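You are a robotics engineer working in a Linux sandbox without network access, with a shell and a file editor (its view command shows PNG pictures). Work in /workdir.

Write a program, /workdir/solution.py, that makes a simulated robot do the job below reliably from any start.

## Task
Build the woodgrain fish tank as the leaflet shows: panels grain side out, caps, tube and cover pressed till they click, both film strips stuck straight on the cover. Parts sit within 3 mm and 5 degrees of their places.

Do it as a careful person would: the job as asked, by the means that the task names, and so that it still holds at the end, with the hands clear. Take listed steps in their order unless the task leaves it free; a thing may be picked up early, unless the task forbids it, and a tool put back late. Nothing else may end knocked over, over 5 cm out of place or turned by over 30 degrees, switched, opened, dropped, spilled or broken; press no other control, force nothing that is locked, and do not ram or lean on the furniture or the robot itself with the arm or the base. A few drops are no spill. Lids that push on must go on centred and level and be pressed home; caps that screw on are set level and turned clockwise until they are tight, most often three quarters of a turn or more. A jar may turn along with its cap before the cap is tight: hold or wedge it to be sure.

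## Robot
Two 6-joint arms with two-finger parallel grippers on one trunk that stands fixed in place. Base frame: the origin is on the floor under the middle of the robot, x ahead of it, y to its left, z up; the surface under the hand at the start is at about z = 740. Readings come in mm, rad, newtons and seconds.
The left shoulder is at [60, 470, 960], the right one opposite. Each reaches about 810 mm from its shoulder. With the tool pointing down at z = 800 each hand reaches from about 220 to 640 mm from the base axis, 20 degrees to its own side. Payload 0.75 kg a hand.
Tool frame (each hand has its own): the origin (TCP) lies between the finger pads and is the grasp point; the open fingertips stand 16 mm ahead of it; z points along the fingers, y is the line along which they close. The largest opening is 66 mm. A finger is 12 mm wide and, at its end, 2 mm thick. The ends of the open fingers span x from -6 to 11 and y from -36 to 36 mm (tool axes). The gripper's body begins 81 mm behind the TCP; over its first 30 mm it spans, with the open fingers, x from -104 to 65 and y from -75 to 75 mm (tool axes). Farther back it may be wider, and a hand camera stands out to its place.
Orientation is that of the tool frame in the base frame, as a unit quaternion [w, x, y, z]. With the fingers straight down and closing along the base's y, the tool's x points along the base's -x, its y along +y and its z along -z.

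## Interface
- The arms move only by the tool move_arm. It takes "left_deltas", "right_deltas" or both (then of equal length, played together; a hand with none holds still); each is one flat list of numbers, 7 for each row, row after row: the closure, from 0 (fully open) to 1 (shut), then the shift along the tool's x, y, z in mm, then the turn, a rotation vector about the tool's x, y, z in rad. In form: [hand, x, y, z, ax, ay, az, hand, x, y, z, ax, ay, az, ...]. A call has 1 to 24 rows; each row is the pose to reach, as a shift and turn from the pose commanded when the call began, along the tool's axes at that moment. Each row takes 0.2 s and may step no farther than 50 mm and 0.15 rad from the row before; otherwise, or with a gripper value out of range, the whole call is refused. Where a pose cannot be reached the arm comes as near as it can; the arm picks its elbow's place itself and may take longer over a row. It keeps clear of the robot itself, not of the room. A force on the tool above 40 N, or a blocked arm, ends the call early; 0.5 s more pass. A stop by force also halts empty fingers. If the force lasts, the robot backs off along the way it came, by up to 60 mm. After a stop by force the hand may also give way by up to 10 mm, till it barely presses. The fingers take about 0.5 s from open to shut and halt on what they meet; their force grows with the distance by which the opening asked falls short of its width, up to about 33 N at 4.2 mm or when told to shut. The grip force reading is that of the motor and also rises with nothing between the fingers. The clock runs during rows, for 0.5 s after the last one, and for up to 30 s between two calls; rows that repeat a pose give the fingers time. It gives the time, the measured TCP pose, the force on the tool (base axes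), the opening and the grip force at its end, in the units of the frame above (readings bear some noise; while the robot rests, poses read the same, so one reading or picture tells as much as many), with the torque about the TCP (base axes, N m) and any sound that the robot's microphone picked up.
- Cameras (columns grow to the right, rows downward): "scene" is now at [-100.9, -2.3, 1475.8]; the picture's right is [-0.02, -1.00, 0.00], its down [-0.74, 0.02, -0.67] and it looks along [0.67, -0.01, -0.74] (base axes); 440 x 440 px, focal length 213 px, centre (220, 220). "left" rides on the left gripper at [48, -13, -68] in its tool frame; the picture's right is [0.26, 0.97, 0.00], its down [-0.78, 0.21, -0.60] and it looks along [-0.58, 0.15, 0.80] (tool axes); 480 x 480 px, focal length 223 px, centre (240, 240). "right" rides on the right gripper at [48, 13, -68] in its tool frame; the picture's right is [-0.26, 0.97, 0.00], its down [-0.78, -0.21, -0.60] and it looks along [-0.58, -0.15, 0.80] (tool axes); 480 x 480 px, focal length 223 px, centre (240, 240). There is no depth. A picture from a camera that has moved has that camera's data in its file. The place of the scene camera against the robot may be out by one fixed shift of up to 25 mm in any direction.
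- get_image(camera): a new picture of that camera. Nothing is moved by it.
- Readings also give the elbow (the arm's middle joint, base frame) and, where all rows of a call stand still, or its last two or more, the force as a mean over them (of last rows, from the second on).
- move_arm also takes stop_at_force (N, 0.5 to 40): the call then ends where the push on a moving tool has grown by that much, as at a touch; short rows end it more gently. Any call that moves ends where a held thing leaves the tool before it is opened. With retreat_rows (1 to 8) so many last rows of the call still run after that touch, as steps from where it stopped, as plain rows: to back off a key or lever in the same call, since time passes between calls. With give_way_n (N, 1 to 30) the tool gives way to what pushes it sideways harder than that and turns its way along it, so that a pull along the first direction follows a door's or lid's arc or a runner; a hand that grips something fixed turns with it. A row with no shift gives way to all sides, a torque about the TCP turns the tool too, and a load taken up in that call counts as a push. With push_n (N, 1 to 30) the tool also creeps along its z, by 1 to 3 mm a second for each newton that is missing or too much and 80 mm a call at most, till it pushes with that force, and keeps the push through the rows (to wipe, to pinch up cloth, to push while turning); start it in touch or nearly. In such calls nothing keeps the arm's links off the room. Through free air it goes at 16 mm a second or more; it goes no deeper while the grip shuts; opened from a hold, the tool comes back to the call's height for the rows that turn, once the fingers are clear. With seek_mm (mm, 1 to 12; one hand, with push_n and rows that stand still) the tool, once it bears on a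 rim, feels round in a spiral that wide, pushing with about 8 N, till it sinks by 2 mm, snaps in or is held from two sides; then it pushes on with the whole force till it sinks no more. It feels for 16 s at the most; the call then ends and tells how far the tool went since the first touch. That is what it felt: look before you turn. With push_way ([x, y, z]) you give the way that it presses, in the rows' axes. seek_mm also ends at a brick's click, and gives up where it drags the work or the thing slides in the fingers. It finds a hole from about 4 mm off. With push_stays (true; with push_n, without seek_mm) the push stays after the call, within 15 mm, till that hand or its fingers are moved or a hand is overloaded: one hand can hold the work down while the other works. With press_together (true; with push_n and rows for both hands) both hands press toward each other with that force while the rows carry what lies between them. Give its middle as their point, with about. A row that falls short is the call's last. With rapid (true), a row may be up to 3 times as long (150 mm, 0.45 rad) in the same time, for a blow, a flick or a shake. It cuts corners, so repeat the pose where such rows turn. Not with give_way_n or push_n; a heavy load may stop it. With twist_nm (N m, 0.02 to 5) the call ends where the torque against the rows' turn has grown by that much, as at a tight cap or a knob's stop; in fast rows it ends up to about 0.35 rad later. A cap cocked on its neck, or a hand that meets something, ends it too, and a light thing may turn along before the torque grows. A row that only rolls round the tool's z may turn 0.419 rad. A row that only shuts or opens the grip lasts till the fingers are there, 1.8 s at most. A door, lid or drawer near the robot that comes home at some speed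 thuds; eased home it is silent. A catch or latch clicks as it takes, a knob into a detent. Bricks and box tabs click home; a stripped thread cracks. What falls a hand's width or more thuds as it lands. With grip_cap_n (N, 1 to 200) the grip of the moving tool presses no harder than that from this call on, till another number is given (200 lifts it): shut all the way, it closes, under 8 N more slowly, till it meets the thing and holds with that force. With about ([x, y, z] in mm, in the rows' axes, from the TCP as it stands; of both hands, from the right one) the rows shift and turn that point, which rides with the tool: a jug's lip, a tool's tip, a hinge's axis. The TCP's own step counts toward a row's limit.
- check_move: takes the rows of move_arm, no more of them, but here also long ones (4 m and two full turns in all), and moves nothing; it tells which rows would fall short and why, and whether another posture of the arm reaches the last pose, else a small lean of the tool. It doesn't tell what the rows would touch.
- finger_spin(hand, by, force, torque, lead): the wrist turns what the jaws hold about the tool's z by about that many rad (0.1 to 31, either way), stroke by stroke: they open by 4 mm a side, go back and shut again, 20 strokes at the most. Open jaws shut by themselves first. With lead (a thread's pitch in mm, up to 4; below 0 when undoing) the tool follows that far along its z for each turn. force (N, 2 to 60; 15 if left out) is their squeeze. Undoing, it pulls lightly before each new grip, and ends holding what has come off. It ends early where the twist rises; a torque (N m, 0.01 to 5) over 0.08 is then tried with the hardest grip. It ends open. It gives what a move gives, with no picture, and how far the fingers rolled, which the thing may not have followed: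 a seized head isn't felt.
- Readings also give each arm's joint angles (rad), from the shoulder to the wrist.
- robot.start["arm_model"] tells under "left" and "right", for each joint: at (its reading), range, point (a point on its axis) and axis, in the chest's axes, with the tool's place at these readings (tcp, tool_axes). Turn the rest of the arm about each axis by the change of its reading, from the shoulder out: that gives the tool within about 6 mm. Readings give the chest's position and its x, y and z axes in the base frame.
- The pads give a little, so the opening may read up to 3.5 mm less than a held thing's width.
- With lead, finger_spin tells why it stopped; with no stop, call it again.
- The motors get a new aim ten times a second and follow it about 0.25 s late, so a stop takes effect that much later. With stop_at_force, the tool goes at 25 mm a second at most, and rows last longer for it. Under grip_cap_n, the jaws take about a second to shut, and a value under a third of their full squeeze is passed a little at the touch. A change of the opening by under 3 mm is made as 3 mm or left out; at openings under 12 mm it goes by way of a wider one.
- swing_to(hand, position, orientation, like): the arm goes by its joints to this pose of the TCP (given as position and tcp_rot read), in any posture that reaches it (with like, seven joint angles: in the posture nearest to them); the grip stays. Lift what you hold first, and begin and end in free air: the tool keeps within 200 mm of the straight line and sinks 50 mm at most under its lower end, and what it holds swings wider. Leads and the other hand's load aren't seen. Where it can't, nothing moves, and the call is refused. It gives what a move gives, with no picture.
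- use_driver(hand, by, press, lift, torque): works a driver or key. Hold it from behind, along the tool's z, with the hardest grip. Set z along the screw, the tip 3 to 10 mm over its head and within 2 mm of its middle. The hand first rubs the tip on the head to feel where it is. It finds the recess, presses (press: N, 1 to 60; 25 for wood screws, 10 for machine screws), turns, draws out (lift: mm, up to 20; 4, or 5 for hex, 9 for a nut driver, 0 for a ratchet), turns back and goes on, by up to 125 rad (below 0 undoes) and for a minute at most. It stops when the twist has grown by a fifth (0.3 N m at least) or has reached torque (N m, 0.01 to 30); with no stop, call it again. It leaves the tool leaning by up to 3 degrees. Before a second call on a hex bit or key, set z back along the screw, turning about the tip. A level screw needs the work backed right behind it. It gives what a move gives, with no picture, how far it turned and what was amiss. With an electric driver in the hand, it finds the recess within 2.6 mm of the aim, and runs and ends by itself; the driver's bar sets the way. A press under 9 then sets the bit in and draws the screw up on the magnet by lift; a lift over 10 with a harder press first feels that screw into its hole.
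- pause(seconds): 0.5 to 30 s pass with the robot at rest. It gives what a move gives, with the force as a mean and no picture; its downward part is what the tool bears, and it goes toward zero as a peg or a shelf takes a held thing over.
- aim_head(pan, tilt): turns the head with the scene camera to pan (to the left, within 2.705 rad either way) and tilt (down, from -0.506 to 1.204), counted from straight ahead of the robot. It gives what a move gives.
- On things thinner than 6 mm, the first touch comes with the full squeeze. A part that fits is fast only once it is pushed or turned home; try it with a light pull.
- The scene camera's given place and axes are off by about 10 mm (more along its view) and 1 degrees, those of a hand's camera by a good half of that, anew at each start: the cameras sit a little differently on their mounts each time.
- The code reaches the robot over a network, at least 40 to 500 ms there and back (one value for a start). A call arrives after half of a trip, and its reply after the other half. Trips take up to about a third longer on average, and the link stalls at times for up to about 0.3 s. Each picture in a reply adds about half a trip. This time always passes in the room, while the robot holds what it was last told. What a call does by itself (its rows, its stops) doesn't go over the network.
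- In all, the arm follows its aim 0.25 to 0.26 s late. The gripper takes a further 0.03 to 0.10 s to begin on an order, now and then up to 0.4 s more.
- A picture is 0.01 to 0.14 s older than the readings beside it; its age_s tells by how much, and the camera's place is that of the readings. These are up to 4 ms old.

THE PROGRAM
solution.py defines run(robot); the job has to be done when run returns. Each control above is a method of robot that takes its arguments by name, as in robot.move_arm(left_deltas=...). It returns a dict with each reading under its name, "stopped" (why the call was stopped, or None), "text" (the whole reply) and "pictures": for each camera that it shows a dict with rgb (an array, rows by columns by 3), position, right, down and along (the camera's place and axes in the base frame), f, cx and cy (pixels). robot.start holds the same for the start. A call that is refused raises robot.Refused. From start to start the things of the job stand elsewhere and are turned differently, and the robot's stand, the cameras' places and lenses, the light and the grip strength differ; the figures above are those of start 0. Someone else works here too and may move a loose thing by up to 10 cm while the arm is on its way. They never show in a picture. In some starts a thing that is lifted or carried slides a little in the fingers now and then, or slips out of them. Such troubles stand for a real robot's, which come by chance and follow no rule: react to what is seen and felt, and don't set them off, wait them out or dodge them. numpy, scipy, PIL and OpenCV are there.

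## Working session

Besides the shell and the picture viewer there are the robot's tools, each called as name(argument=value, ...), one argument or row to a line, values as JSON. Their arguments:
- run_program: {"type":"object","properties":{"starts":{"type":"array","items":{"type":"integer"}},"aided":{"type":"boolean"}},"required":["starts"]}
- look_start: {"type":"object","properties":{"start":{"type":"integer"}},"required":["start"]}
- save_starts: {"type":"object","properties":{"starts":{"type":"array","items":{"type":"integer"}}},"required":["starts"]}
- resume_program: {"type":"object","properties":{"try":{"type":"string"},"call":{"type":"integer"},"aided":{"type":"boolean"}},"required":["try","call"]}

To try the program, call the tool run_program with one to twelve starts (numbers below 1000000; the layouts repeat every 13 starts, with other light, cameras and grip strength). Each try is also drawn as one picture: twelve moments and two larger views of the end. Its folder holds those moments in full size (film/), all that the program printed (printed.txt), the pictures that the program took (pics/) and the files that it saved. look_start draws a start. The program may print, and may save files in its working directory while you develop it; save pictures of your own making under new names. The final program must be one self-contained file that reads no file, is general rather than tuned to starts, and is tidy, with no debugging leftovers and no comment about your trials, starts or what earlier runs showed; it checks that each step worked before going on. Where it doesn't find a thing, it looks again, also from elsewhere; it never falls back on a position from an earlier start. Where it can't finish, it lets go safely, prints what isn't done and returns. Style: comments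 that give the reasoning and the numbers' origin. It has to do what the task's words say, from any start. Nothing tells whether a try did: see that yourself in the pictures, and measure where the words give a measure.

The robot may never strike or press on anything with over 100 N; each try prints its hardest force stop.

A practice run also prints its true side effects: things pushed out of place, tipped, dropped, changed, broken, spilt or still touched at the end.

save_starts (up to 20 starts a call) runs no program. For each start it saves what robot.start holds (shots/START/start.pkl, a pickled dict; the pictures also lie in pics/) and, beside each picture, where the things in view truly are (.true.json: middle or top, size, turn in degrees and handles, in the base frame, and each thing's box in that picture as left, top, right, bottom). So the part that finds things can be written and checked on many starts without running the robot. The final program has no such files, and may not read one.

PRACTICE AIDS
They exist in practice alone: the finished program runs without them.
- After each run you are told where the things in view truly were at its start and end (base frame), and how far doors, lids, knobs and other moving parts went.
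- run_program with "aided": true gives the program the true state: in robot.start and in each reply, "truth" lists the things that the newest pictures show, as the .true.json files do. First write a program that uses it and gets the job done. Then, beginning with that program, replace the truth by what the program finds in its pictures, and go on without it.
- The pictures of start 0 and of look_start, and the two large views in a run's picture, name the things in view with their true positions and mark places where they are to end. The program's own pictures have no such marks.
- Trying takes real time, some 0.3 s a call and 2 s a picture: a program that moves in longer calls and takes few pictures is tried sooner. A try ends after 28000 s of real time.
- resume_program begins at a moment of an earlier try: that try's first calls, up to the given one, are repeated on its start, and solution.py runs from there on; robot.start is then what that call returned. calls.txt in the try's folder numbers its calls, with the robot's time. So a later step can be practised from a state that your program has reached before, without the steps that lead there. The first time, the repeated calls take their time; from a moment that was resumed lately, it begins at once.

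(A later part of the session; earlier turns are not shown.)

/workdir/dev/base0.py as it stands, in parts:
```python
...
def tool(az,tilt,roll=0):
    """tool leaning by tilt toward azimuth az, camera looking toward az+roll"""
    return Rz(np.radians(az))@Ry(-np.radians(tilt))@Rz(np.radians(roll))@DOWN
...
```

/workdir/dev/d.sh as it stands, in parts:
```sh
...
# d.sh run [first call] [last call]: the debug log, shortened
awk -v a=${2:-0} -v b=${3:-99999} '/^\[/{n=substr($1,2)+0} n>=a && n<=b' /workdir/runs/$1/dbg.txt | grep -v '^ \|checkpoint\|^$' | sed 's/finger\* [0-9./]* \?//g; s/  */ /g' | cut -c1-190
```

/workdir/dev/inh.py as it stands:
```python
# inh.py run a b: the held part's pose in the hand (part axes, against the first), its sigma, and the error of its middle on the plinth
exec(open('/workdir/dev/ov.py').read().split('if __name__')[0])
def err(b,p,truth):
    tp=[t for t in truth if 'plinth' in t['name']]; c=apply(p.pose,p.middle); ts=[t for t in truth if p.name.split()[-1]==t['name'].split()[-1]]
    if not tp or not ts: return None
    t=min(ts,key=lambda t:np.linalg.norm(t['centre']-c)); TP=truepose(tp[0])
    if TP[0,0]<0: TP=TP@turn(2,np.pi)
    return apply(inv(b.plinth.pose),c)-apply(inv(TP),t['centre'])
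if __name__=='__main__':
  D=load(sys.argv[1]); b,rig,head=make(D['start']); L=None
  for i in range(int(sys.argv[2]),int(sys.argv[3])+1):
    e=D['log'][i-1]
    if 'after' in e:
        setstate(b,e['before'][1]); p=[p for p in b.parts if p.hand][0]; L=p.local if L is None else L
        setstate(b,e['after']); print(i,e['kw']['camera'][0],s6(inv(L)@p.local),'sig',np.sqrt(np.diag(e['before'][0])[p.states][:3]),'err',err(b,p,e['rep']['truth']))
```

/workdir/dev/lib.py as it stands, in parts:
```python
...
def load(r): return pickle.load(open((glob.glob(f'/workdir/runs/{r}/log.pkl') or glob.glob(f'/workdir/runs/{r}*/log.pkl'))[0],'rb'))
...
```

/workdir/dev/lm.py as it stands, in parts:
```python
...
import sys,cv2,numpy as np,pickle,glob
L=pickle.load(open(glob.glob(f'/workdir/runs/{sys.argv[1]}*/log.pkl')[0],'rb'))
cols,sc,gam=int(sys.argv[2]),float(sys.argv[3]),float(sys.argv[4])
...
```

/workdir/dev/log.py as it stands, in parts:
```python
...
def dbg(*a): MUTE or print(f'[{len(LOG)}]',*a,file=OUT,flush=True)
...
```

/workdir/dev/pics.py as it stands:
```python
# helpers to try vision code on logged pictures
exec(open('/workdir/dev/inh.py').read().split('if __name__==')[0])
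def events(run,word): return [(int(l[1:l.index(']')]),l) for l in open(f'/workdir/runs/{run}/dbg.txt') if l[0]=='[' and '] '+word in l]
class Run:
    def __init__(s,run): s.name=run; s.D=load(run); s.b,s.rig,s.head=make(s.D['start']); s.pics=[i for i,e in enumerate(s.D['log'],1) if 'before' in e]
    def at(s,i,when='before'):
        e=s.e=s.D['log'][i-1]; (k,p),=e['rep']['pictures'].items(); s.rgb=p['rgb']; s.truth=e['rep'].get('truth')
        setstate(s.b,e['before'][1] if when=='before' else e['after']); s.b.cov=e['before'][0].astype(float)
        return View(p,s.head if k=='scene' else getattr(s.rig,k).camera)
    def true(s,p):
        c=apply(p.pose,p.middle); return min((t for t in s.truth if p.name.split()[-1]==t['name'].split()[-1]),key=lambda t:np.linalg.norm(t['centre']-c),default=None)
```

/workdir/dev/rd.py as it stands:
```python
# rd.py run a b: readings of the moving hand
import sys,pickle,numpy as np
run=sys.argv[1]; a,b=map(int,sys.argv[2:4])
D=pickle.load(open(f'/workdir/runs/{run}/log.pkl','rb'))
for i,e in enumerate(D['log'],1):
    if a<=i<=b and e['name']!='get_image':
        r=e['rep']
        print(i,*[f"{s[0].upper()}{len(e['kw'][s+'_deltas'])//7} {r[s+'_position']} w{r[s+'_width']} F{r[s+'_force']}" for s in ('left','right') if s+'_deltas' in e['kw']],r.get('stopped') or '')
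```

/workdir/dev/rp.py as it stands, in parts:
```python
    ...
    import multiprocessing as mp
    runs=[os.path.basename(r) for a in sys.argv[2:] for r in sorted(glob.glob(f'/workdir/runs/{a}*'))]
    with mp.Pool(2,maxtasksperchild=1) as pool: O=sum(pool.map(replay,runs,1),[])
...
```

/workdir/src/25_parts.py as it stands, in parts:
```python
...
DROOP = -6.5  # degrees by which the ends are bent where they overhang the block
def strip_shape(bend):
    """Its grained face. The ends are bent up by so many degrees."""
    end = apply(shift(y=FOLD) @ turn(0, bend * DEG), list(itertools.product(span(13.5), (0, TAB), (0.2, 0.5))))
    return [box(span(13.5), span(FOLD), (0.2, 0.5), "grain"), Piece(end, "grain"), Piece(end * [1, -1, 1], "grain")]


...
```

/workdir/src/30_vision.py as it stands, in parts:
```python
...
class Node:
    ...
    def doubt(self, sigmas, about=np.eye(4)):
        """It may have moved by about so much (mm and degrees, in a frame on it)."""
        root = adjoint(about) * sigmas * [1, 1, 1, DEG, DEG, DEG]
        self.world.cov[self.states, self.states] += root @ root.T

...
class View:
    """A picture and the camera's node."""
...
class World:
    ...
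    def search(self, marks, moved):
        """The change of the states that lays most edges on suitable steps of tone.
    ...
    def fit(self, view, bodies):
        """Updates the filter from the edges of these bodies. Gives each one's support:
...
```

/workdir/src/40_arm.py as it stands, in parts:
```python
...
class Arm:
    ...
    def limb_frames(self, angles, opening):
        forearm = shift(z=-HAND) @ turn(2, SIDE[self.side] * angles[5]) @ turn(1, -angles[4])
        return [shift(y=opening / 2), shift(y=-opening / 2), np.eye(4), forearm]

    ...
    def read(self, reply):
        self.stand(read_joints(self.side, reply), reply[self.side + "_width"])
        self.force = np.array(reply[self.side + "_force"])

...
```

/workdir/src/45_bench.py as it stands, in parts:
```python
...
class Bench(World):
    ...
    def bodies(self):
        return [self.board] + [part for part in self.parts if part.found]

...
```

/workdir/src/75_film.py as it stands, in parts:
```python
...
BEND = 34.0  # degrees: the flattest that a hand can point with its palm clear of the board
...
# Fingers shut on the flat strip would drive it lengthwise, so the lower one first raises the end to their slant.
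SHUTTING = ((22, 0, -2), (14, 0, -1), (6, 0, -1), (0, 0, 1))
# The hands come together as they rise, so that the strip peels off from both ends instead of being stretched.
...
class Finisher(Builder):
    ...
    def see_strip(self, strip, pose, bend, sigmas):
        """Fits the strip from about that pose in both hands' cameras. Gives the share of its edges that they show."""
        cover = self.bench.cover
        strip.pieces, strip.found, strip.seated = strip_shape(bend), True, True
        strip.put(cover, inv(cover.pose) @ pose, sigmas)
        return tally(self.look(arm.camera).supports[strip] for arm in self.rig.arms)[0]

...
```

```bash
cd /workdir && cat > dev/along.py <<'E'
# along.py prefix: where the strips' lengthwise error comes from
import sys,pickle,re,glob,os,numpy as np
for f in [f for a in sys.argv[1:] for f in sorted(glob.glob(f'/workdir/runs/{a}*'))]:
    if not os.path.exists(f+'/log.pkl'): continue
    D=pickle.load(open(f+'/log.pkl','rb')); T=[]
    for l in open(f+'/dbg.txt'):
        m=re.match(r'\[(\d+)\] (move \((.*?)\) \[(.*?)\]|see_strip.*)',l.replace('np.float64(','').replace('), ',', '))
        if m: T.append((int(m[1]),m[3],m[4]))
    def st(i,k):
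        tr=D['log'][i-1]['rep'].get('truth') or []
        S=[t for t in tr if 'strip' in t['name']]; c=[t for t in tr if 'cover' in t['name']]
        return S,c
    out=[]
    for j,(i,a,b) in enumerate(T):
        if a=='22, 0, -2':
            S0,_=st(T[j-1][0],0)
            idx=min((k for k in range(len(S0)) if S0[k]['centre'][2]<800),key=lambda k:S0[k]['centre'][0],default=None)
            if idx is None: continue
            x0,y0,_=S0[idx]['centre']; s=''
            for (ii,aa,bb) in T[j:j+13]:
                S,_=st(ii,0); S=[t for t in S if abs(t['centre'][0]-x0)<20 and t['centre'][2]<880]
                if S and bb and (aa.startswith(('22','14','6','0, 0, 1','0, -4','0, -12','0, -6'))): s+=f" {S[0]['centre'][1]-y0:+.0f}/{float(bb.split()[1]):+.1f}"
            e=next(k for k in range(j,len(T)) if T[k][1] and T[k][1].endswith(', -1') and T[k][1].startswith('0'))
            def rel(i):
                S,c=st(i,0); S=[t for t in S if t['centre'][2]>880]
                if not S or not c: return np.nan
                t=min(S,key=lambda t:t['centre'][0]); a=np.radians(c[0]['yaw']+90); d=np.subtract(t['centre'],c[0]['centre'])
                return -d[0]*np.sin(a)+d[1]*np.cos(a)
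            fin=[k for k in range(e,len(T)) if T[k][1] is None]
            print(f[-8:],s,f"| laid {rel(T[e][0]):+.1f}/{float(T[e][2].split()[1]):+.1f} final {rel(T[fin[1]][0]):+.1f}")
E
python dev/along.py 037
```

```text
start105  +0/+1.0 +0/-0.3 +0/+0.6 +0/+0.2 +0/+0.2 +1/+0.7 -1/-0.8 | laid +0.8/-0.4 final +0.8
start105  -1/+0.5 -1/-0.7 -1/+0.3 -1/-0.0 -1/+0.2 -2/-0.3 -1/+0.4 | laid -1.6/-0.9 final -0.7
start106  +0/+0.6 +0/+0.0 +0/-0.1 +0/+0.4 +0/+0.8 +0/+1.2 +0/+0.5 | laid -0.4/-0.5 final +0.8
start106  -1/-0.5 -1/-0.4 +0/-0.4 +0/-0.7 +0/-0.5 +1/+0.4 +0/-0.5 | laid -0.6/+0.4 final -0.7
start107  +0/-0.7 +0/+0.5 +1/+0.3 +2/+0.4 +2/+1.1 +2/+1.3 +1/-0.3 | laid +2.5/+1.8 final +2.7
start107  +0/-0.7 +0/-0.8 +0/-0.4 +0/-0.0 +0/-0.3 +0/+0.1 -1/-1.2 | laid -0.6/-0.4 final -0.2
start108  +0/+0.8 +0/+0.2 +0/+0.8 +0/+0.7 +0/+0.5 -1/-1.0 +0/+0.8 | laid +1.0/+0.3 final +1.0
start108  +0/+0.8 +0/+0.5 +0/-0.4 +3/+1.3 +3/+1.2 +3/+1.6 +3/+1.6 | laid +5.0/+1.1 final +5.0
start109  -1/-0.7 +0/-0.3 +0/-0.3 +0/-0.1 +0/+0.3 +0/+0.2 +1/+0.5 | laid +1.0/+0.2 final +0.2
start109  +0/-0.7 +0/+0.5 -1/-0.2 +0/-0.2 +0/-0.1 +0/-0.1 +0/-0.4 | laid +1.6/+1.7 final +1.7
start110  +0/+1.2 +0/+0.5 -1/-0.0 +0/+0.0 -1/-0.1 +0/+0.3 -1/-0.2 | laid -1.4/-0.2 final -1.3
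start110  +0/-0.0 -1/-1.1 +0/-0.4 -1/-0.5 +0/-0.5 +0/+0.4 -1/-0.6 | laid -0.2/-0.2 final -0.9
start111  +0/+0.1 +0/-0.8 +0/-0.0 +0/-0.2 +1/+0.7 +1/+0.7 +0/+0.0 | laid +1.0/+0.6 final +1.0
start111  +1/+0.1 +0/-0.2 +1/-0.1 +1/-0.3 +1/-0.0 +2/+1.0 +1/+0.1 | laid +0.0/+0.9 final +0.0
start113  +0/-0.1 +1/+0.7 +0/+0.3 +0/+0.4 +1/+0.7 +0/+0.2 +1/+1.0 | laid -0.4/-0.1 final -0.2
start113  +0/-0.1 +0/-0.3 +0/+0.1 +0/-0.8 -1/-1.1 +0/-0.4 +0/-0.2 | laid +1.8/+0.7 final +1.6
start115  +0/-0.7 +0/-1.5 +0/-0.9 +0/-1.4 +1/+0.3 +2/+1.1 +1/+0.3 | laid -1.2/+0.1 final +0.0
start115  +0/+0.2 -1/-0.4 -1/-0.5 -1/-0.3 +0/+0.2 +0/+0.3 -1/-0.1 | laid +0.4/+0.5 final +0.3
start116  +1/+0.6 +1/+1.0 +0/+0.4 +0/+0.2 +0/+0.2 -1/-0.9 +0/-0.3 | laid +0.2/+0.1 final +0.2
start116  +0/+0.3 +0/-0.2 +1/+0.4 +0/-0.0 +0/+0.1 +0/-0.3 +1/+0.5 | laid -0.4/+0.5 final +0.7
start117  +0/-0.6 +0/-0.3 +0/+0.1 +1/+0.0 +0/-0.1 +0/+0.0 +1/+0.1 | laid +0.8/+0.5 final +0.8
start117  +0/-0.5 +0/-0.3 +0/+0.0 +0/-0.1 +1/+1.0 +0/-0.3 +1/+0.8 | laid -0.6/+1.0 final +0.3
```

```bash
cd /workdir && python dev/ov.py 037_start108 3 420 517- 518- 523- 524- 555- 556- && ls -la v/a.png
```

```text
-rw-r--r-- 1 agent agent 1776402 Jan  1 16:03 v/a.png
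```

View /workdir/v/a.png

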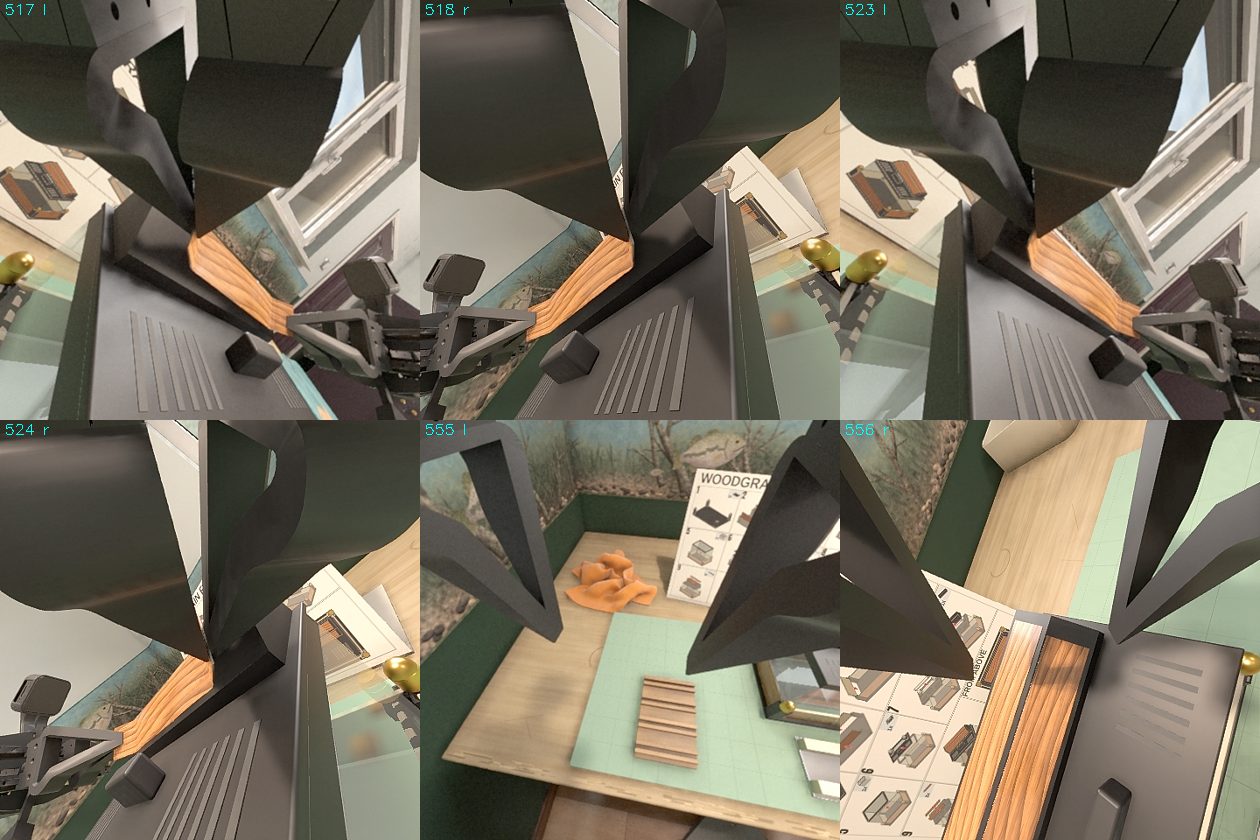

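```bash
cd /workdir && sed -n 1,40p dev/near.py; cat dev/log.py | head -90; cat dev/lib.py | head -20
```

```text
# near.py run calls..: the model's least gaps between each arm and other things
exec(open('/workdir/dev/pics.py').read())
def gaps(R,i):
    R.at(i,'after'); out=[]
    for e in R.D['log'][:i][::-1]:
        if 'left_width' in e['rep']: break
    for arm in R.rig.arms: arm.width=e['rep'][arm.side+'_width']
    for arm in R.rig.arms:
        P=arm.cloud(arm.tool.angles,arm.width)[0]; W=apply(arm.tool.pose,P); r=np.r_[np.zeros(len(P)-8),np.full(8,42)]
        for nd in R.b.solids():
            if nd.hand is not arm.tool:
                d=np.min([(apply(inv(nd.pose),W)@pc.normals.T+pc.offsets).max(1)-r for pc in nd.pieces],0)
                out.append((round(d.min()),arm.side[0],nd.name+'*'*bool(nd.hand),P[d.argmin()].round().astype(int).tolist()))
    return sorted(out)
if __name__=='__main__':
    R=Run(sys.argv[1])
    for i in map(int,sys.argv[2:]): print(i,*gaps(R,i)[:7])
# ---- development only ----
import pickle, time, traceback, sys
np.set_printoptions(precision=1, suppress=True, linewidth=200)
LOG=[]; OUT=open('dbg.txt','w')
MUTE=[]
def dbg(*a): MUTE or print(f'[{len(LOG)}]',*a,file=OUT,flush=True)
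def s6(T): return untwist(T)*[1,1,1,1/DEG,1/DEG,1/DEG]
class Spy:
    def __init__(s,r): s.r=r; s.start=r.start; s.Refused=r.Refused; s.truth=r.start.get('truth'); s.t=0
    def __getattr__(s,n):
        def f(**kw):
            t=time.time(); rep=getattr(s.r,n)(**kw); s.t+=time.time()-t
            if rep.get('truth'): s.truth=rep['truth']
            LOG.append(dict(name=n,kw=kw,rep=dict(rep)))
            extra=[l for l in rep['text'].split('\n') if l and not l.startswith(('clock','left_','right_','chest','head pan','left joints','right joints','stops so far','stopped'))]
            if n!='get_image' and (extra or rep.get('stopped')): dbg('  >>',rep.get('stopped'),'|',' / '.join(extra)[:300])
            return rep
        return f
def note(**kw): LOG[-1].update(kw)
def snapshot(w): return [(w.nodes.index(n.parent) if n.parent else None,n.local.copy(),getattr(n,'joints',None),n.found) for n in w.nodes]
_fit=World.fit
def fit(w,view,bodies,*a,**k):
    e=view.entry if view.hands is None else None
    if e is not None and 'before' not in e: e['before']=(w.cov.astype(np.float32),snapshot(w))
    s=_fit(w,view,bodies,*a,**k)
    if e is not None: e['after']=snapshot(w)
    return s
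World.fit=fit
_vi=View.__init__
def vi(v,*a): _vi(v,*a); v.entry=LOG[-1] if LOG and LOG[-1]['name']=='get_image' else None
View.__init__=vi
_look=Scout.look
def look(s,camera,*a,**k):
    v=_look(s,camera,*a,**k); v.entry['after']=snapshot(s.bench); sh,n=tally(v.supports.values())
    dbg(f'  look {camera.name[0]} {sh:.2f}/{n:.0f}',*[f"{b.name}{'*' if b.hand else ''}{'' if b.found else '(LOST)'} {x[0]:.2f}/{x[1]:.0f}" for b,x in v.supports.items() if (x[1]>7 and x[0]<.7) or not b.found or (b.hand and b.name!='finger')])
    return v
Scout.look=look
def traced(cls,name,fmt=None):
    f=getattr(cls,name) if cls else globals()[name]
    def g(*a,**k):
        if not fmt: dbg(name,*[getattr(x,'name',None) or x.side for x in a if isinstance(x,(Node,Arm))]); return f(*a,**k)
        t=time.time(); r=f(*a,**k); dbg(name,fmt(r,*a),f'{time.time()-t:.0f}s' if time.time()-t>2 else ''); return r
    setattr(cls,name,g) if cls else globals().__setitem__(name,g)
traced(None,'find',lambda r,p,s:f'{p.name} {p.found} {s6(p.local).round()}')
traced(None,'plan_route',lambda r,p,*a:p.name+' '+' + '.join(f'{l.arm.side} {l.cost:.1f} at {l.grasp.pose[:3,3].round()} dir {l.grasp.pose[:3,2]} to {l.goal[:3,3].round()}' for l in r or []))
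for _n in ('search','pick','slide','hand_over','set_down','insert','press_home','put_aside','inspect'): traced(Builder,_n)
traced(None,'height',lambda r,p,s:f'{r:.1f} at {s6(inv(s.host.pose@s.pose)@p.pose)} +-{uncertainty(p,s.host,p.world.cov):.1f}')
traced(Builder,'push',lambda r,s,a,f,*m:f'{f} tip {apply(a.tool.pose,TIP)} force {a.force}')
traced(Finisher,'see_strip',lambda r,h,s,*a:f'{r} {min((s6(inv(p)@s.local) for p in FILM_PLACES.values()),key=np.linalg.norm)}')
traced(Ends,'__init__',lambda r,e,*a:list(e.ways.values()))
traced(Ends,'move',lambda r,e,f,s,*a:f'{s[-1]} {s6(inv(f[-1])@e.between())} {e.rig.left.force} {e.rig.right.force} {[(*map(int,t["centre"]),t["tilt"]) for t in e.rig.robot.truth or [] if "strip" in t["name"]]}')
traced(Finisher,'dab'); traced(Finisher,'take_back')
_ins=Builder.insert
def ins(s,a,seat): p=a.held; _ins(s,a,seat); dbg('SEATED',s6(inv(seat.host.pose@seat.pose)@p.pose))
Builder.insert=ins
_cm=Rig.command
def cm(s,tracks,**k): r=_cm(s,tracks,**k); note(aims={a.side:(a.aim,a.tool.joints) for a in tracks}); return r
Rig.command=cm
traced(Builder,'clasp',lambda r,s,a,p,g:f'{r} width {a.width} off {s6(p.local@g.pose)}')
_bs=Builder.best_station
def bs(s,e):
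    MUTE.append(1)
    try: return _bs(s,e)
    finally: MUTE.pop()
Builder.best_station=bs
traced(Builder,'best_station',lambda r,s,e:f'{s6(inv(s.bench.board.pose)@s.bench.plinth.pose)[[0,1,5]]} -> {None if r is None else s6(inv(s.bench.board.pose)@r)[[0,1,5]]}')
traced(Builder,'shift_plinth',lambda r,s,e:f'{s6(inv(s.bench.board.pose)@s.bench.plinth.pose)[[0,1,5]]}')
_tr=Trouble.__init__
def tr(s,*a): _tr(s,*a); dbg('TROUBLE',*a)
Trouble.__init__=tr
def checkpoint(h,**more):
    w=h.bench; ix=lambda n: None if n is None else w.nodes.index(n)
    pickle.dump(dict(start=h.first,cov=w.cov,snap=snapshot(w),seated=[p.seated for p in w.parts],more=more,
        arms=[(a.aim,a.opening,ix(a.held),a.grasp and tuple(a.grasp),a.friction.state,a.friction.cov) for a in h.rig.arms]),open(f'ck{len(LOG)}.pkl','wb')); dbg('checkpoint')
def builder(robot,cls=None):
    """a new one, or after resume_program the one of the checkpoint named in dev/resume.txt"""
    cls=cls or Builder
    if robot.start['clock']==0: h=cls(robot); h.first=dict(robot.start); h.more={}; return h
    import glob
    now=robot.start
    Cs={f:pickle.load(open('/workdir/runs/'+f,'rb')) for f in open('/workdir/dev/resume.txt').read().split()[::-1]}
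    f=min(Cs,key=lambda f:max(np.abs(q-read_joints(s,now)).max() for s,q in zip(SIDE,[x[2] for x in Cs[f]['snap'] if x[2] is not None]))); C=Cs[f]
    robot.start=C['start']; h=cls(robot); h.first=C['start']; w=h.bench; w.cov=C['cov']; h.more=C['more']
    LOG.extend(dict(name='old',rep={}) for _ in range(int(f.split('ck')[-1][:-4])))
    for n,(par,loc,q,found) in zip(w.nodes,C['snap']):
        n.parent=None if par is None else w.nodes[par]; n.local=loc; n.found=found
        if q is not None: n.joints=q; n.weights=n.basis(q)
    for p,s in zip(w.parts,C['seated']): p.seated=s
    for a,(a.aim,a.opening,held,g,a.friction.state,a.friction.cov) in zip(h.rig.arms,C['arms']): a.held=None if held is None else w.nodes[held]; a.grasp=g and Grasp(*g)
    h.rig.take(now); return h
import os; os.environ['OPENBLAS_NUM_THREADS']='1'
import pickle,glob,sys,time,os
for _f in sorted(glob.glob('/workdir/src/*.py')): exec(open(_f).read())
np.set_printoptions(precision=2, suppress=True, linewidth=170)
def campose(p):
    T=np.eye(4); T[:3,:3]=Rotation.from_matrix(np.array([p['right'],p['down'],p['along']]).T).as_matrix(); T[:3,3]=p['position']; return T
NOM={'left':twist([47.5,-12.6,-68,*(np.array([-31.2,-24.0,72.37])*DEG)]),'right':twist([47.6,12.6,-68,*(np.array([-25.66,-33.38,100.8])*DEG)])}
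def load(r): return pickle.load(open((glob.glob(f'/workdir/runs/{r}/log.pkl') or glob.glob(f'/workdir/runs/{r}*/log.pkl'))[0],'rb'))
def show6(T): return untwist(T)*[1,1,1,1/DEG,1/DEG,1/DEG]
def overlay(world,view,rgb,bodies,scale=2,crop=None,gamma=.7,flip=True,spacing=None,text=''):
    m=world.marks(view,bodies,spacing or max(6./scale,1))
    im=(255*(rgb[...,::-1]/255.)**gamma).astype(np.uint8)
    n=len(im); px=m.pixels.copy()
    if flip: im=im[::-1,::-1]; px=n-1-px
    x0=y0=0
    if crop:
        x0,y0,w=crop; x0=int(np.clip(x0-w//2,0,n-w)); y0=int(np.clip(y0-w//2,0,n-w)); im=im[y0:y0+w,x0:x0+w]
    im=cv2.resize(np.ascontiguousarray(im),None,fx=scale,fy=scale,interpolation=cv2.INTER_CUBIC)
    if len(px):
        pl,q=m.matches(2); ok=((abs(pl)<1.2)&(q>.3)).any(1)
```

```bash
cd /workdir && sed -n 120,375p src/30_vision.py
```

```text
        self.loosen(1 - np.exp(-np.abs(q - self.joints).max() / 0.3))
        self.joints, self.weights = q, self.basis(q)


class View:
    """A picture and the camera's node."""

    def __init__(self, picture, camera):
        self.camera, self.f = camera, picture["f"]
        self.centre = np.array([picture["cx"], picture["cy"]]) - 0.5
        self.image = cv2.GaussianBlur(picture["rgb"].astype(np.float32), (0, 0), 0.6)
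        self.size = len(self.image)
        self.hands = None  # for a view that is kept: the hands' pieces, where they were in it

    def pixels(self, points):
        """Pixels of points given in the camera's frame."""
        return points[..., :2] / np.maximum(points[..., 2:], 1e-3) * self.f + self.centre

    def rays(self, pixels):
        flat = (pixels - self.centre) / self.f
        return np.concatenate([flat, np.ones_like(flat[..., :1])], -1)

    def inside(self, pixels, border=3):
        return ((pixels > border) & (pixels < self.size - 1 - border)).all(-1)

    def colours(self, pixels):
        grid = pixels.astype(np.float32)
        return cv2.remap(self.image, grid[..., 0], grid[..., 1], cv2.INTER_LINEAR, borderMode=cv2.BORDER_REPLICATE)


# Log RGB to brightness and two hues. The hues weigh more, as shadows leave them alone.
OPPONENT = np.array([[1 / 3, 1 / 3, 1 / 3], [2.5, -2.5, 0], [0.75, 0.75, -1.5]])


def tone(rgb):
    return np.log(np.asarray(rgb, np.float32) + 12) @ OPPONENT.T


TONES = tone([rgb for rgb, _ in COLOURS.values()])
SPREADS = np.array([spread for _, spread in COLOURS.values()])


def cast(view, placed, pixels):
    """Depth and colour of the first piece on the ray of each pixel."""
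    rays = view.rays(pixels)
    depth, colour = np.full(len(rays), np.inf), np.full(len(rays), COLOUR["unknown"])
    for piece, T in placed:
        corners = apply(T, piece.points)
        if piece.glass or corners[:, 2].max() < 5:
            continue
        near = np.arange(len(rays))
        if corners[:, 2].min() > 5:
            spots = view.pixels(corners)
            (left, top), (right, bottom) = spots.min(0), spots.max(0)
            u, v = pixels.T
            near = np.flatnonzero((u >= left) & (u <= right) & (v >= top) & (v <= bottom))
        if not len(near):
            continue
        normals = piece.normals @ T[:3, :3].T
        slope = rays[near] @ normals.T + 1e-12
        reach = (normals @ T[:3, 3] - piece.offsets) / slope
        entries = np.where(slope < 0, reach, -np.inf)
        enter, leave = entries.max(1), np.where(slope > 0, reach, np.inf).min(1)
        hit = (enter < leave) & (enter > 0) & (enter < depth[near])
        depth[near[hit]] = enter[hit]
        colour[near[hit]] = piece.colours[entries[hit].argmax(1)]
    return depth, colour


class Marks:
    """Points on the edges that a view should show, with the change of tone across each."""

    def __init__(self, view, bodies, others, spacing):
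        to_camera = inv(view.camera.pose)
        frames = {body: to_camera @ body.pose for body in [*bodies, *others]}
        ends, owner = [np.zeros((0, 2, 3))], [np.zeros(0, int)]
        for i, body in enumerate(bodies):
            eye = inv(frames[body])[:3, 3]
            for piece in body.pieces:
                front = (piece.normals @ eye + piece.offsets > 0)[piece.faces]
                shown = front.any(1) if piece.creases else front[:, 0] != front[:, 1]
                ends.append(apply(frames[body], piece.ends[shown]))
                owner.append(np.full(shown.sum(), i))
        ends, owner = np.concatenate(ends), np.concatenate(owner)

        # Walk along the edges in fine steps and keep a point every `spacing` pixels.
        way = ends[:, 1] - ends[:, 0]
        counts = np.ceil(np.linalg.norm(way, axis=1) / 0.6).astype(int)
        edge = np.repeat(np.arange(len(ends)), counts)
        step = way[edge] / counts[edge, None]
        points = ends[edge, 0] + step * (np.arange(len(edge)) - (np.cumsum(counts) - counts)[edge] + 0.5)[:, None]
        pixels = view.pixels(points)
        along = view.pixels(points + step) - pixels
        length = np.linalg.norm(along, axis=1) * (view.inside(pixels) & (points[:, 2] > 15))
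        keep = np.flatnonzero(np.diff(np.cumsum(length) // spacing, prepend=0))
        points, pixels, along, owner = points[keep], pixels[keep], unit(along[keep]), owner[edge[keep]]
        across = along[:, ::-1] * [1, -1]

        # An edge counts where nothing hides it and no second one, nearly as strong, runs right beside it.
        probes = pixels + np.array([-1.6, -0.15, 0, 0.15, 1.6])[:, None, None] * across
        placed = [(piece, T) for body, T in frames.items() for piece in body.pieces] + (view.hands or [])
        depth, colour = (a.reshape(5, -1) for a in cast(view, placed, probes.reshape(-1, 2)))
        steps = np.diff(TONES[colour[[0, 1, 3, 4]]], axis=0)
        before, here, after = np.linalg.norm(steps, axis=2)
        keep = ((depth[2] > points[:, 2] - 0.7) & (here > 0.35) & (np.maximum(before, after) < 0.55 * here)
                & (colour < COLOUR["print"]).all(0))
        self.view, self.bodies = view, bodies
        self.points, self.pixels, self.along, self.across, self.owner, self.change, distinct = (
            a[keep] for a in (points, pixels, along, across, owner, steps.sum(0), MATERIAL[colour[0]] != MATERIAL[colour[4]]))
        # Between two faces of one material, an edge may vanish with the light and a shadow pass for it.
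        self.trust = np.where(distinct, 1, 0.25)
        self.sure = distinct & (np.linalg.norm(self.change * [0.4, 1, 1], axis=1) > 0.32)

    def slopes(self):
        """Pixels across the edge for a change of each state."""
        camera = self.view.camera
        pose, (x, y, z) = camera.pose, self.points.T
        a, b = self.across.T
        push = np.stack([a, b, -(a * x + b * y) / z], 1) * (self.view.f / z)[:, None] @ pose[:3, :3].T
        wrench = np.hstack([push, np.cross(apply(pose, self.points), push)])
        base = camera.gain()
        H = np.zeros((len(wrench), base.shape[1]))
        for i, body in enumerate(self.bodies):
            H[self.owner == i] = wrench[self.owner == i] @ (body.gain() - base)
        return H

    def matches(self, reach):
        """For each pixel within `reach` across each edge: the exact place of a step
        of tone that peaks there, and how well (0 to 1) it suits the expected one."""
        steps = np.arange(-reach - 2, reach + 3)
        line = self.pixels[:, None] + steps[:, None] * self.across[:, None]
        rgb = sum(self.view.colours(line + k * self.along[:, None]) for k in (-1.3, 0, 1.3)) / 3
        way, size = unit(self.change), np.linalg.norm(self.change, axis=1)[:, None]
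        level = (rgb * (way @ OPPONENT / (rgb.mean(1) + 12))[:, None]).sum(2)
        slope = level[:, 2:] - level[:, :-2]
        before, here, after = slope[:, :-2], slope[:, 1:-1], slope[:, 2:]
        place = steps[2:-2] + 0.5 * (after - before) / np.maximum(2 * here - before - after, 1e-6)
        tones = tone(rgb)
        jump = tones[:, 4:] - tones[:, :-4]
        rise = (jump * way[:, None]).sum(2)
        likeness = rise / (np.linalg.norm(jump, axis=2) + 1e-6)
        quality = np.clip((rise - 0.1) / (0.35 * size + 1e-6), 0, 1) * np.clip((likeness - 0.3) / 0.4, 0, 1)
        peak = (here > before) & (here >= after) & (here > 0.03) & self.view.inside(line[:, 2:-2], 1)
        return np.where(peak, place, 0), quality * peak


class World:
    def __init__(self):
        self.nodes, self.cov = [], np.zeros((0, 0))
        self.random = np.random.default_rng(0)

    def enrol(self, node):
        self.nodes.append(node)
        self.cov = np.pad(self.cov, (0, node.size))
        return slice(len(self.cov) - node.size, len(self.cov))

    def save(self):
        return self.cov.copy(), [(node.parent, node.local) for node in self.nodes]

    def restore(self, saved):
        self.cov = saved[0].copy()
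        for node, (parent, local) in zip(self.nodes, saved[1]):
            node.parent, node.local = parent, local

    def nudge(self, change):
        for node in self.nodes:
            node.nudge(change[node.states])

    def solids(self):
        return [node for node in self.nodes if node.pieces and node.found]

    def marks(self, view, bodies, spacing=4.0):
        return Marks(view, bodies, [body for body in self.solids() if view.hands is None or not body.hand], spacing)

    def search(self, marks, moved):
        """The change of the states that lays most edges on suitable steps of tone.

        A cloud of guesses from the filter's own spread is drawn ever tighter round
        the best ones, on scores that are blurred ever less."""
        H = marks.slopes()
        values, vectors = np.linalg.eigh(self.cov)
        root = vectors * np.sqrt(np.maximum(values, 0))
        squares, ways = np.linalg.eigh(root.T @ (H.T @ H) @ root)
        count = int(np.clip((squares > len(H)).sum(), 1, 8))
        S, ways = np.sqrt(np.abs(squares[::-1][:count])), root @ ways[:, ::-1][:, :count]
        spread = S / np.sqrt(len(H))
        if np.linalg.norm(spread) < 1.2:
            return 0 * moved
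        U = H @ ways / S
        # The few edges that lie across the many count for more: they alone fix that direction.
        weights = marks.trust * (U ** 2).sum(1) ** 0.7
        reach = int(np.clip(4 * np.linalg.norm(spread), 8, 60))
        quality, rows, before = marks.matches(reach)[1], np.arange(len(H)), (H @ moved) @ U / S
        guesses = self.random.normal(size=(1500, count)) * np.linspace(0, 1.3, 1500)[:, None]
        for blur in np.geomspace(max(spread[0] / 2.5, 1.5), 1.0, 7):
            ramp = np.arange(-int(2.5 * blur), int(2.5 * blur) + 1)
            scores = ndimage.grey_dilation(np.log(quality + 1e-4), structure=-0.5 * (ramp[None] / blur) ** 2)
            scores = np.pad(np.exp(scores), ((0, 0), (1, 1)))
            at = np.clip(np.rint(guesses @ (U * S).T).astype(int) + reach + 1, 0, 2 * reach + 2)
            total = scores[rows, at] @ weights / weights.sum() - 0.003 * ((guesses + before) ** 2).sum(1)
            best = guesses[np.argsort(-total)[:30]]
            jitter = self.random.normal(size=(600, count)) * np.minimum(blur / spread / np.sqrt(count), 0.6)
            guesses = np.vstack([best, np.tile(best, (20, 1)) + jitter])
        return ways @ best[0]

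    def fit(self, view, bodies):
        """Updates the filter from the edges of these bodies. Gives each one's support:
        the share of its expected edge points that the picture shows, and their number."""
        moved = np.zeros(len(self.cov))
        identity = np.eye(len(moved))
        information = 0 * identity
        # After a large step the marks lie beside other stretches of their edges, so the search is repeated.
        for _ in range(3):
            marks = self.marks(view, bodies, 6.0)
            if len(marks.owner) < 6:
                break
            change = self.search(marks, moved)
            small = np.abs(marks.slopes() @ change).max() < 5
            self.nudge(change)
            moved = moved + change
            if small:
                break
        for widths in ((3.0, 2.5, 2.0, 1.5), (1.5, 1.2, 1.0, 0.8), (0.8, 0.7)):
            marks = self.marks(view, bodies)
            if not len(marks.owner):
                break
            H = marks.slopes()
            place, quality = marks.matches(int(3 * widths[0]) + 1)
            change = 0 * moved
            for width in widths:
                miss = place - (H @ change)[:, None]
                pull = quality * np.exp(-0.5 * (miss / width) ** 2)
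                total = pull.sum(1)
                # Errors along an edge go together, so a point counts as if it were
                # 1.2 pixels off, not the 0.2 that its own noise would give.
                weight = marks.trust * total / (total + 0.2) / max(1.2, width) ** 2
                target = (pull * place).sum(1) / (total + 1e-9) + H @ moved
                information = H.T @ (H * weight[:, None])
                change = np.linalg.solve(identity + self.cov @ information, self.cov @ (H.T @ (weight * target))) - moved
            self.nudge(change)
            moved = moved + change
        cov = np.linalg.solve(identity + self.cov @ information, self.cov)
        self.cov = (cov + cov.T) / 2
        return self.support(view, bodies)

    def support(self, view, bodies, within=1.2):
        marks, supports = self.marks(view, bodies, within / 0.3), collections.defaultdict(lambda: (0.0, 0))
        if len(marks.owner):
            place, quality = marks.matches(int(within) + 1)
            found = ((np.abs(place) < within) & (quality > 0.3)).any(1)
            counts = np.bincount(marks.owner, marks.sure, len(bodies))
            shares = np.bincount(marks.owner, found & marks.sure, len(bodies)) / np.maximum(counts, 1)
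            supports.update(zip(bodies, zip(shares, counts)))
        return supports
```

```bash
cd /workdir && cat dev/pics.py | head -40
```

```text
# helpers to try vision code on logged pictures
exec(open('/workdir/dev/inh.py').read().split('if __name__==')[0])
def events(run,word): return [(int(l[1:l.index(']')]),l) for l in open(f'/workdir/runs/{run}/dbg.txt') if l[0]=='[' and '] '+word in l]
class Run:
    def __init__(s,run): s.name=run; s.D=load(run); s.b,s.rig,s.head=make(s.D['start']); s.pics=[i for i,e in enumerate(s.D['log'],1) if 'before' in e]
    def at(s,i,when='before'):
        e=s.e=s.D['log'][i-1]; (k,p),=e['rep']['pictures'].items(); s.rgb=p['rgb']; s.truth=e['rep'].get('truth')
        setstate(s.b,e['before'][1] if when=='before' else e['after']); s.b.cov=e['before'][0].astype(float)
        return View(p,s.head if k=='scene' else getattr(s.rig,k).camera)
    def true(s,p):
        c=apply(p.pose,p.middle); return min((t for t in s.truth if p.name.split()[-1]==t['name'].split()[-1]),key=lambda t:np.linalg.norm(t['centre']-c),default=None)
```

```bash
cd /workdir && cat > dev/alongv.py <<'E'
# can the held strip's lengthwise place be seen?
exec(open('/workdir/dev/pics.py').read())
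import re
for run in sorted(os.path.basename(f) for a in sys.argv[1:] for f in glob.glob(f'/workdir/runs/{a}*')):
    R=Run(run); ev=events(run,'see_strip')
    for n,(i,l) in enumerate(ev):
        prev=[m for j,m in events(run,'move') if j<i][-1]
        kind='laid' if re.search(r', -1\) ',prev) and i-int(prev[1:prev.index(']')])==2 else 'over' if ', 10) ' in prev and i-int(prev[1:prev.index(']')])==2 else None
        if not kind: continue
        res=[]
        for bend in (BEND,):
            v=R.at(i-1); b=R.b
            strip=min((s for s in b.strips if s.parent is b.cover),key=lambda s:s.local[0,3]); 
            for s in b.strips: s.pieces=strip_shape(0 if s.parent is b.cover else DROOP)
            strip.pieces=strip_shape(bend); y0=strip.local[1,3]; strip.doubt([0,2.5,0,0,0,0])
            for arm in R.rig.arms:
                for limb,fr in zip(arm.limbs,arm.limb_frames(arm.tool.joints,0)): limb.local=fr
            B=[f for a in R.rig.arms for f in a.fingers]+b.bodies()
            b.fit(v,B); y1=strip.local[1,3]
            (k,p),=R.D['log'][i-1]['rep']['pictures'].items(); b.fit(View(p,getattr(R.rig,k).camera),B)
            res.append(f'{y0:+.1f} {y1:+.1f} {strip.local[1,3]:+.1f} sd {np.sqrt(b.cov[strip.states,strip.states][1,1]):.1f}')
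        tr=R.truth; c=[t for t in tr if 'cover' in t['name']][0]; t=min((t for t in tr if 'strip' in t['name'] and t['centre'][2]>880),key=lambda t:t['centre'][0])
        a=np.radians(c['yaw']+90); d=np.subtract(t['centre'],c['centre'])
        print(run[-8:],i,kind,*res,f'true {-d[0]*np.sin(a)+d[1]*np.cos(a):+.1f}')
E
python dev/alongv.py 037 > /tmp/av.txt 2>&1; grep laid /tmp/av.txt; grep over /tmp/av.txt; tail -3 /tmp/av.txt
```

```text
start105 472 laid -0.0 -2.4 -2.4 sd 0.5 true +0.8
start105 544 laid -0.0 -2.8 -1.5 sd 0.3 true -1.6
start106 443 laid -0.0 -1.7 -1.9 sd 0.4 true -0.4
start106 457 laid -0.0 +1.0 +2.0 sd 0.4 true -0.2
start106 471 laid -0.0 -1.5 -1.3 sd 0.4 true +0.6
start106 485 laid -0.0 -1.7 -2.1 sd 0.4 true -1.4
start106 559 laid -0.0 -3.9 -4.0 sd 0.5 true -0.6
start107 478 laid +0.0 +1.0 +0.9 sd 0.4 true +2.5
start107 553 laid +0.0 -2.3 -1.1 sd 0.3 true -0.6
start108 450 laid +0.0 -1.8 -1.8 sd 0.4 true +1.0
start108 524 laid -0.0 +2.0 +2.8 sd 0.3 true +5.0
start109 482 laid -0.0 -1.8 -2.0 sd 0.5 true +1.0
start109 552 laid -0.0 -0.7 +0.7 sd 0.3 true +1.6
start110 506 laid +0.0 -3.1 -3.0 sd 0.5 true -1.4
start110 578 laid +0.0 -2.0 -0.8 sd 0.3 true -0.2
start111 459 laid -0.0 -1.1 -1.1 sd 0.4 true +1.0
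start111 529 laid +0.0 -1.3 -0.3 sd 0.3 true +0.0
start113 474 laid -0.0 -1.8 -1.7 sd 0.4 true -0.4
start113 548 laid -0.0 -1.0 -0.5 sd 0.3 true +1.8
start115 473 laid +0.0 -2.6 -2.7 sd 0.4 true -1.2
start115 545 laid -0.0 -0.8 +1.8 sd 0.4 true +0.4
start116 519 laid -0.0 -2.8 -2.7 sd 0.4 true +0.2
start116 590 laid -0.0 -2.1 -1.2 sd 0.3 true -0.4
start117 439 laid +0.0 -1.7 -1.7 sd 0.4 true +0.8
start117 508 laid -0.0 -1.7 -0.8 sd 0.3 true -0.6
start105 466 over -0.9 -1.8 -0.8 sd 0.5 true -0.2
start105 538 over -0.3 -0.9 -1.2 sd 0.5 true -1.5
start106 437 over -0.4 -0.7 -0.5 sd 0.7 true -0.4
start106 451 over +0.6 +0.3 +0.3 sd 0.5 true +0.8
start106 465 over +1.3 +0.8 +0.2 sd 0.6 true +0.6
start106 479 over +0.7 +0.6 -0.1 sd 0.6 true -1.4
start106 553 over -0.7 -0.2 +0.4 sd 0.6 true -0.5
start107 472 over +1.1 +0.2 +2.8 sd 0.7 true +2.6
start107 547 over -0.2 -1.0 -0.5 sd 0.5 true +0.8
start108 444 over -0.2 -1.9 -0.3 sd 0.6 true +0.0
start108 518 over +0.3 +0.6 +0.8 sd 0.5 true +3.0
start109 476 over +0.3 -3.2 -0.1 sd 0.6 true +1.0
start109 546 over -0.2 -1.8 -0.3 sd 0.6 true -0.5
start110 500 over -0.8 -1.1 -0.0 sd 0.6 true -1.4
start110 572 over -0.6 -0.8 -0.7 sd 0.5 true -0.0
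start111 453 over -0.5 +0.0 +0.5 sd 0.5 true +1.0
start111 523 over -2.6 -2.8 -2.4 sd 0.5 true -3.0
start113 468 over -0.7 -1.8 -0.3 sd 0.5 true -1.3
start113 542 over -0.3 -1.2 -0.3 sd 0.5 true +1.5
start115 467 over +0.2 -0.9 +1.4 sd 0.5 true +0.8
start115 539 over -0.9 -1.2 -1.1 sd 0.6 true -1.0
start116 513 over +0.6 -0.9 +1.2 sd 0.4 true +1.0
start116 584 over -0.2 -1.2 -0.5 sd 0.5 true -0.5
start117 433 over +0.0 -0.4 +1.7 sd 0.5 true +0.8
start117 502 over -0.6 -0.5 +0.1 sd 0.6 true -0.5
start117 439 laid +0.0 -1.7 -1.7 sd 0.4 true +0.8
start117 502 over -0.6 -0.5 +0.1 sd 0.6 true -0.5
start117 508 laid -0.0 -1.7 -0.8 sd 0.3 true -0.6
```

```bash
cd /workdir && python dev/rd.py 037_start108 495 501; grep -n "move (22, 0, -2)" runs/037_start107/dbg.txt | cut -c1-20; python - <<'E'
import pickle,re,glob,numpy as np
np.set_printoptions(precision=1,suppress=True)
for f in sorted(glob.glob('/workdir/runs/037*')):
    D=pickle.load(open(f+'/log.pkl','rb'))
    for l in open(f+'/dbg.txt'):
        m=re.match(r'\[(\d+)\] move \(0, 0, 1\)',l)
        if m:
            i=int(m[1]); a,b=D['log'][i-2]['rep'],D['log'][i-1]['rep']
            print(f[-3:],i,*[np.subtract(b[s+'_position'],a[s+'_position']) for s in ('left','right')],[t['centre'][1]-u['centre'][1] for t,u in zip(b['truth'],a['truth']) if 'strip' in t['name'] and t['centre'][2]<800])
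E
```

```text
495 L4 [344.1, 175.1, 770.3] w22.1 F[0.1, -0.4, -0.2] R4 [376.5, 13.6, 780.8] w22.4 F[0.6, 1.3, -0.7] 
496 L8 [343.5, 175.3, 786.8] w22.1 F[0.4, -0.8, -1.2] R8 [376.7, 14.2, 798.8] w22.4 F[0.4, 0.6, -1.7] 
497 L4 [345.2, 177.7, 786.3] w14.1 F[-0.7, 0.8, 0.1] R4 [376.9, 11.2, 796.8] w14.4 F[0.8, 0.8, -0.5] 
498 L5 [344.9, 179.3, 782.8] w6.4 F[1.4, -0.6, -0.4] R5 [374.3, 7.9, 789.7] w6.4 F[-0.3, 1.5, -1.6] 
499 L4 [345.9, 181.0, 782.8] w0.0 F[1.4, -1.7, -0.4] R4 [373.9, 9.6, 794.0] w0.0 F[-0.1, 0.5, -0.2] 
500 L6 [346.1, 177.9, 793.5] w0.0 F[1.5, 0.5, -1.5] R6 [374.5, 12.7, 802.2] w0.0 F[1.5, 1.8, -0.9] 
501 L7 [346.4, 173.2, 804.5] w0.0 F[3.6, -0.1, -1.8] R7 [373.5, 17.0, 815.2] w0.0 F[-2.6, -0.7, -0.3] 
372:[452] move (22, 
420:[525] move (22, 
105 449 [ 0.  -0.5  0.6] [-0.3 -0.3  0.8] [0.0, 0.0]
105 519 [-0.6 -0.2 -0.4] [-1.3 -0.4 -1.2] [0.0]
106 420 [0.1 0.5 0.9] [0.3 0.5 1.5] [0.0, 0.0]
106 534 [-0.8 -0.5  0.3] [-0.7 -0.1  0.2] [0.0]
107 455 [-0.9  0.9  2.8] [-0.7 -0.7  0.2] [1.0, 2.0]
107 528 [ 0.5  0.3 -1.1] [0.2 0.5 1.4] [0.0]
108 427 [-0.4  0.3 -0.1] [-0.4 -0.6  1.3] [0.0, 0.0]
108 499 [1.  1.7 0. ] [-0.4  1.7  4.3] [3.0]
109 459 [-0.2  0.6 -0.1] [ 0.  -0.4  0.9] [0.0, 0.0]
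109 527 [-0.5  0.3 -0.9] [-1.  -0.4  0. ] [1.0]
110 483 [-0.4  0.2  0.3] [ 0.1 -0.1  2.7] [1.0, 0.0]
110 553 [ 0.1 -0.4  1. ] [0.1 0.2 1.2] [-1.0]
111 436 [-0.2  0.1  0.3] [ 0.  -0.4 -0.3] [0.0, 0.0]
111 505 [0.2 0.3 0.4] [ 0.1 -0.7 -0.1] [0.0]
113 451 [-0.1  0.3  0.2] [-0.5 -0.2 -0.2] [0.0, 0.0]
113 523 [ 0.1 -1.2  1.6] [ 0.  -0.7  0.3] [0.0]
115 450 [ 0.1 -0.6  0.8] [-0.3 -0.2  0. ] [0.0, 0.0]
115 521 [0.7 0.4 1. ] [-0.2  0.2  0.2] [0.0]
116 496 [-0.1  0.2  0.2] [-0.2 -0.5 -0.2] [0.0, 0.0]
116 565 [ 0.5 -0.6  0.9] [-0.4 -0.2  0.3] [-1.0]
117 416 [0.1 0.4 0.8] [-0.1 -0.4  0.4] [1.0, 0.0]
117 484 [ 0.8  0.6 -1. ] [-0.6 -0.8 -0.2] [0.0]
```

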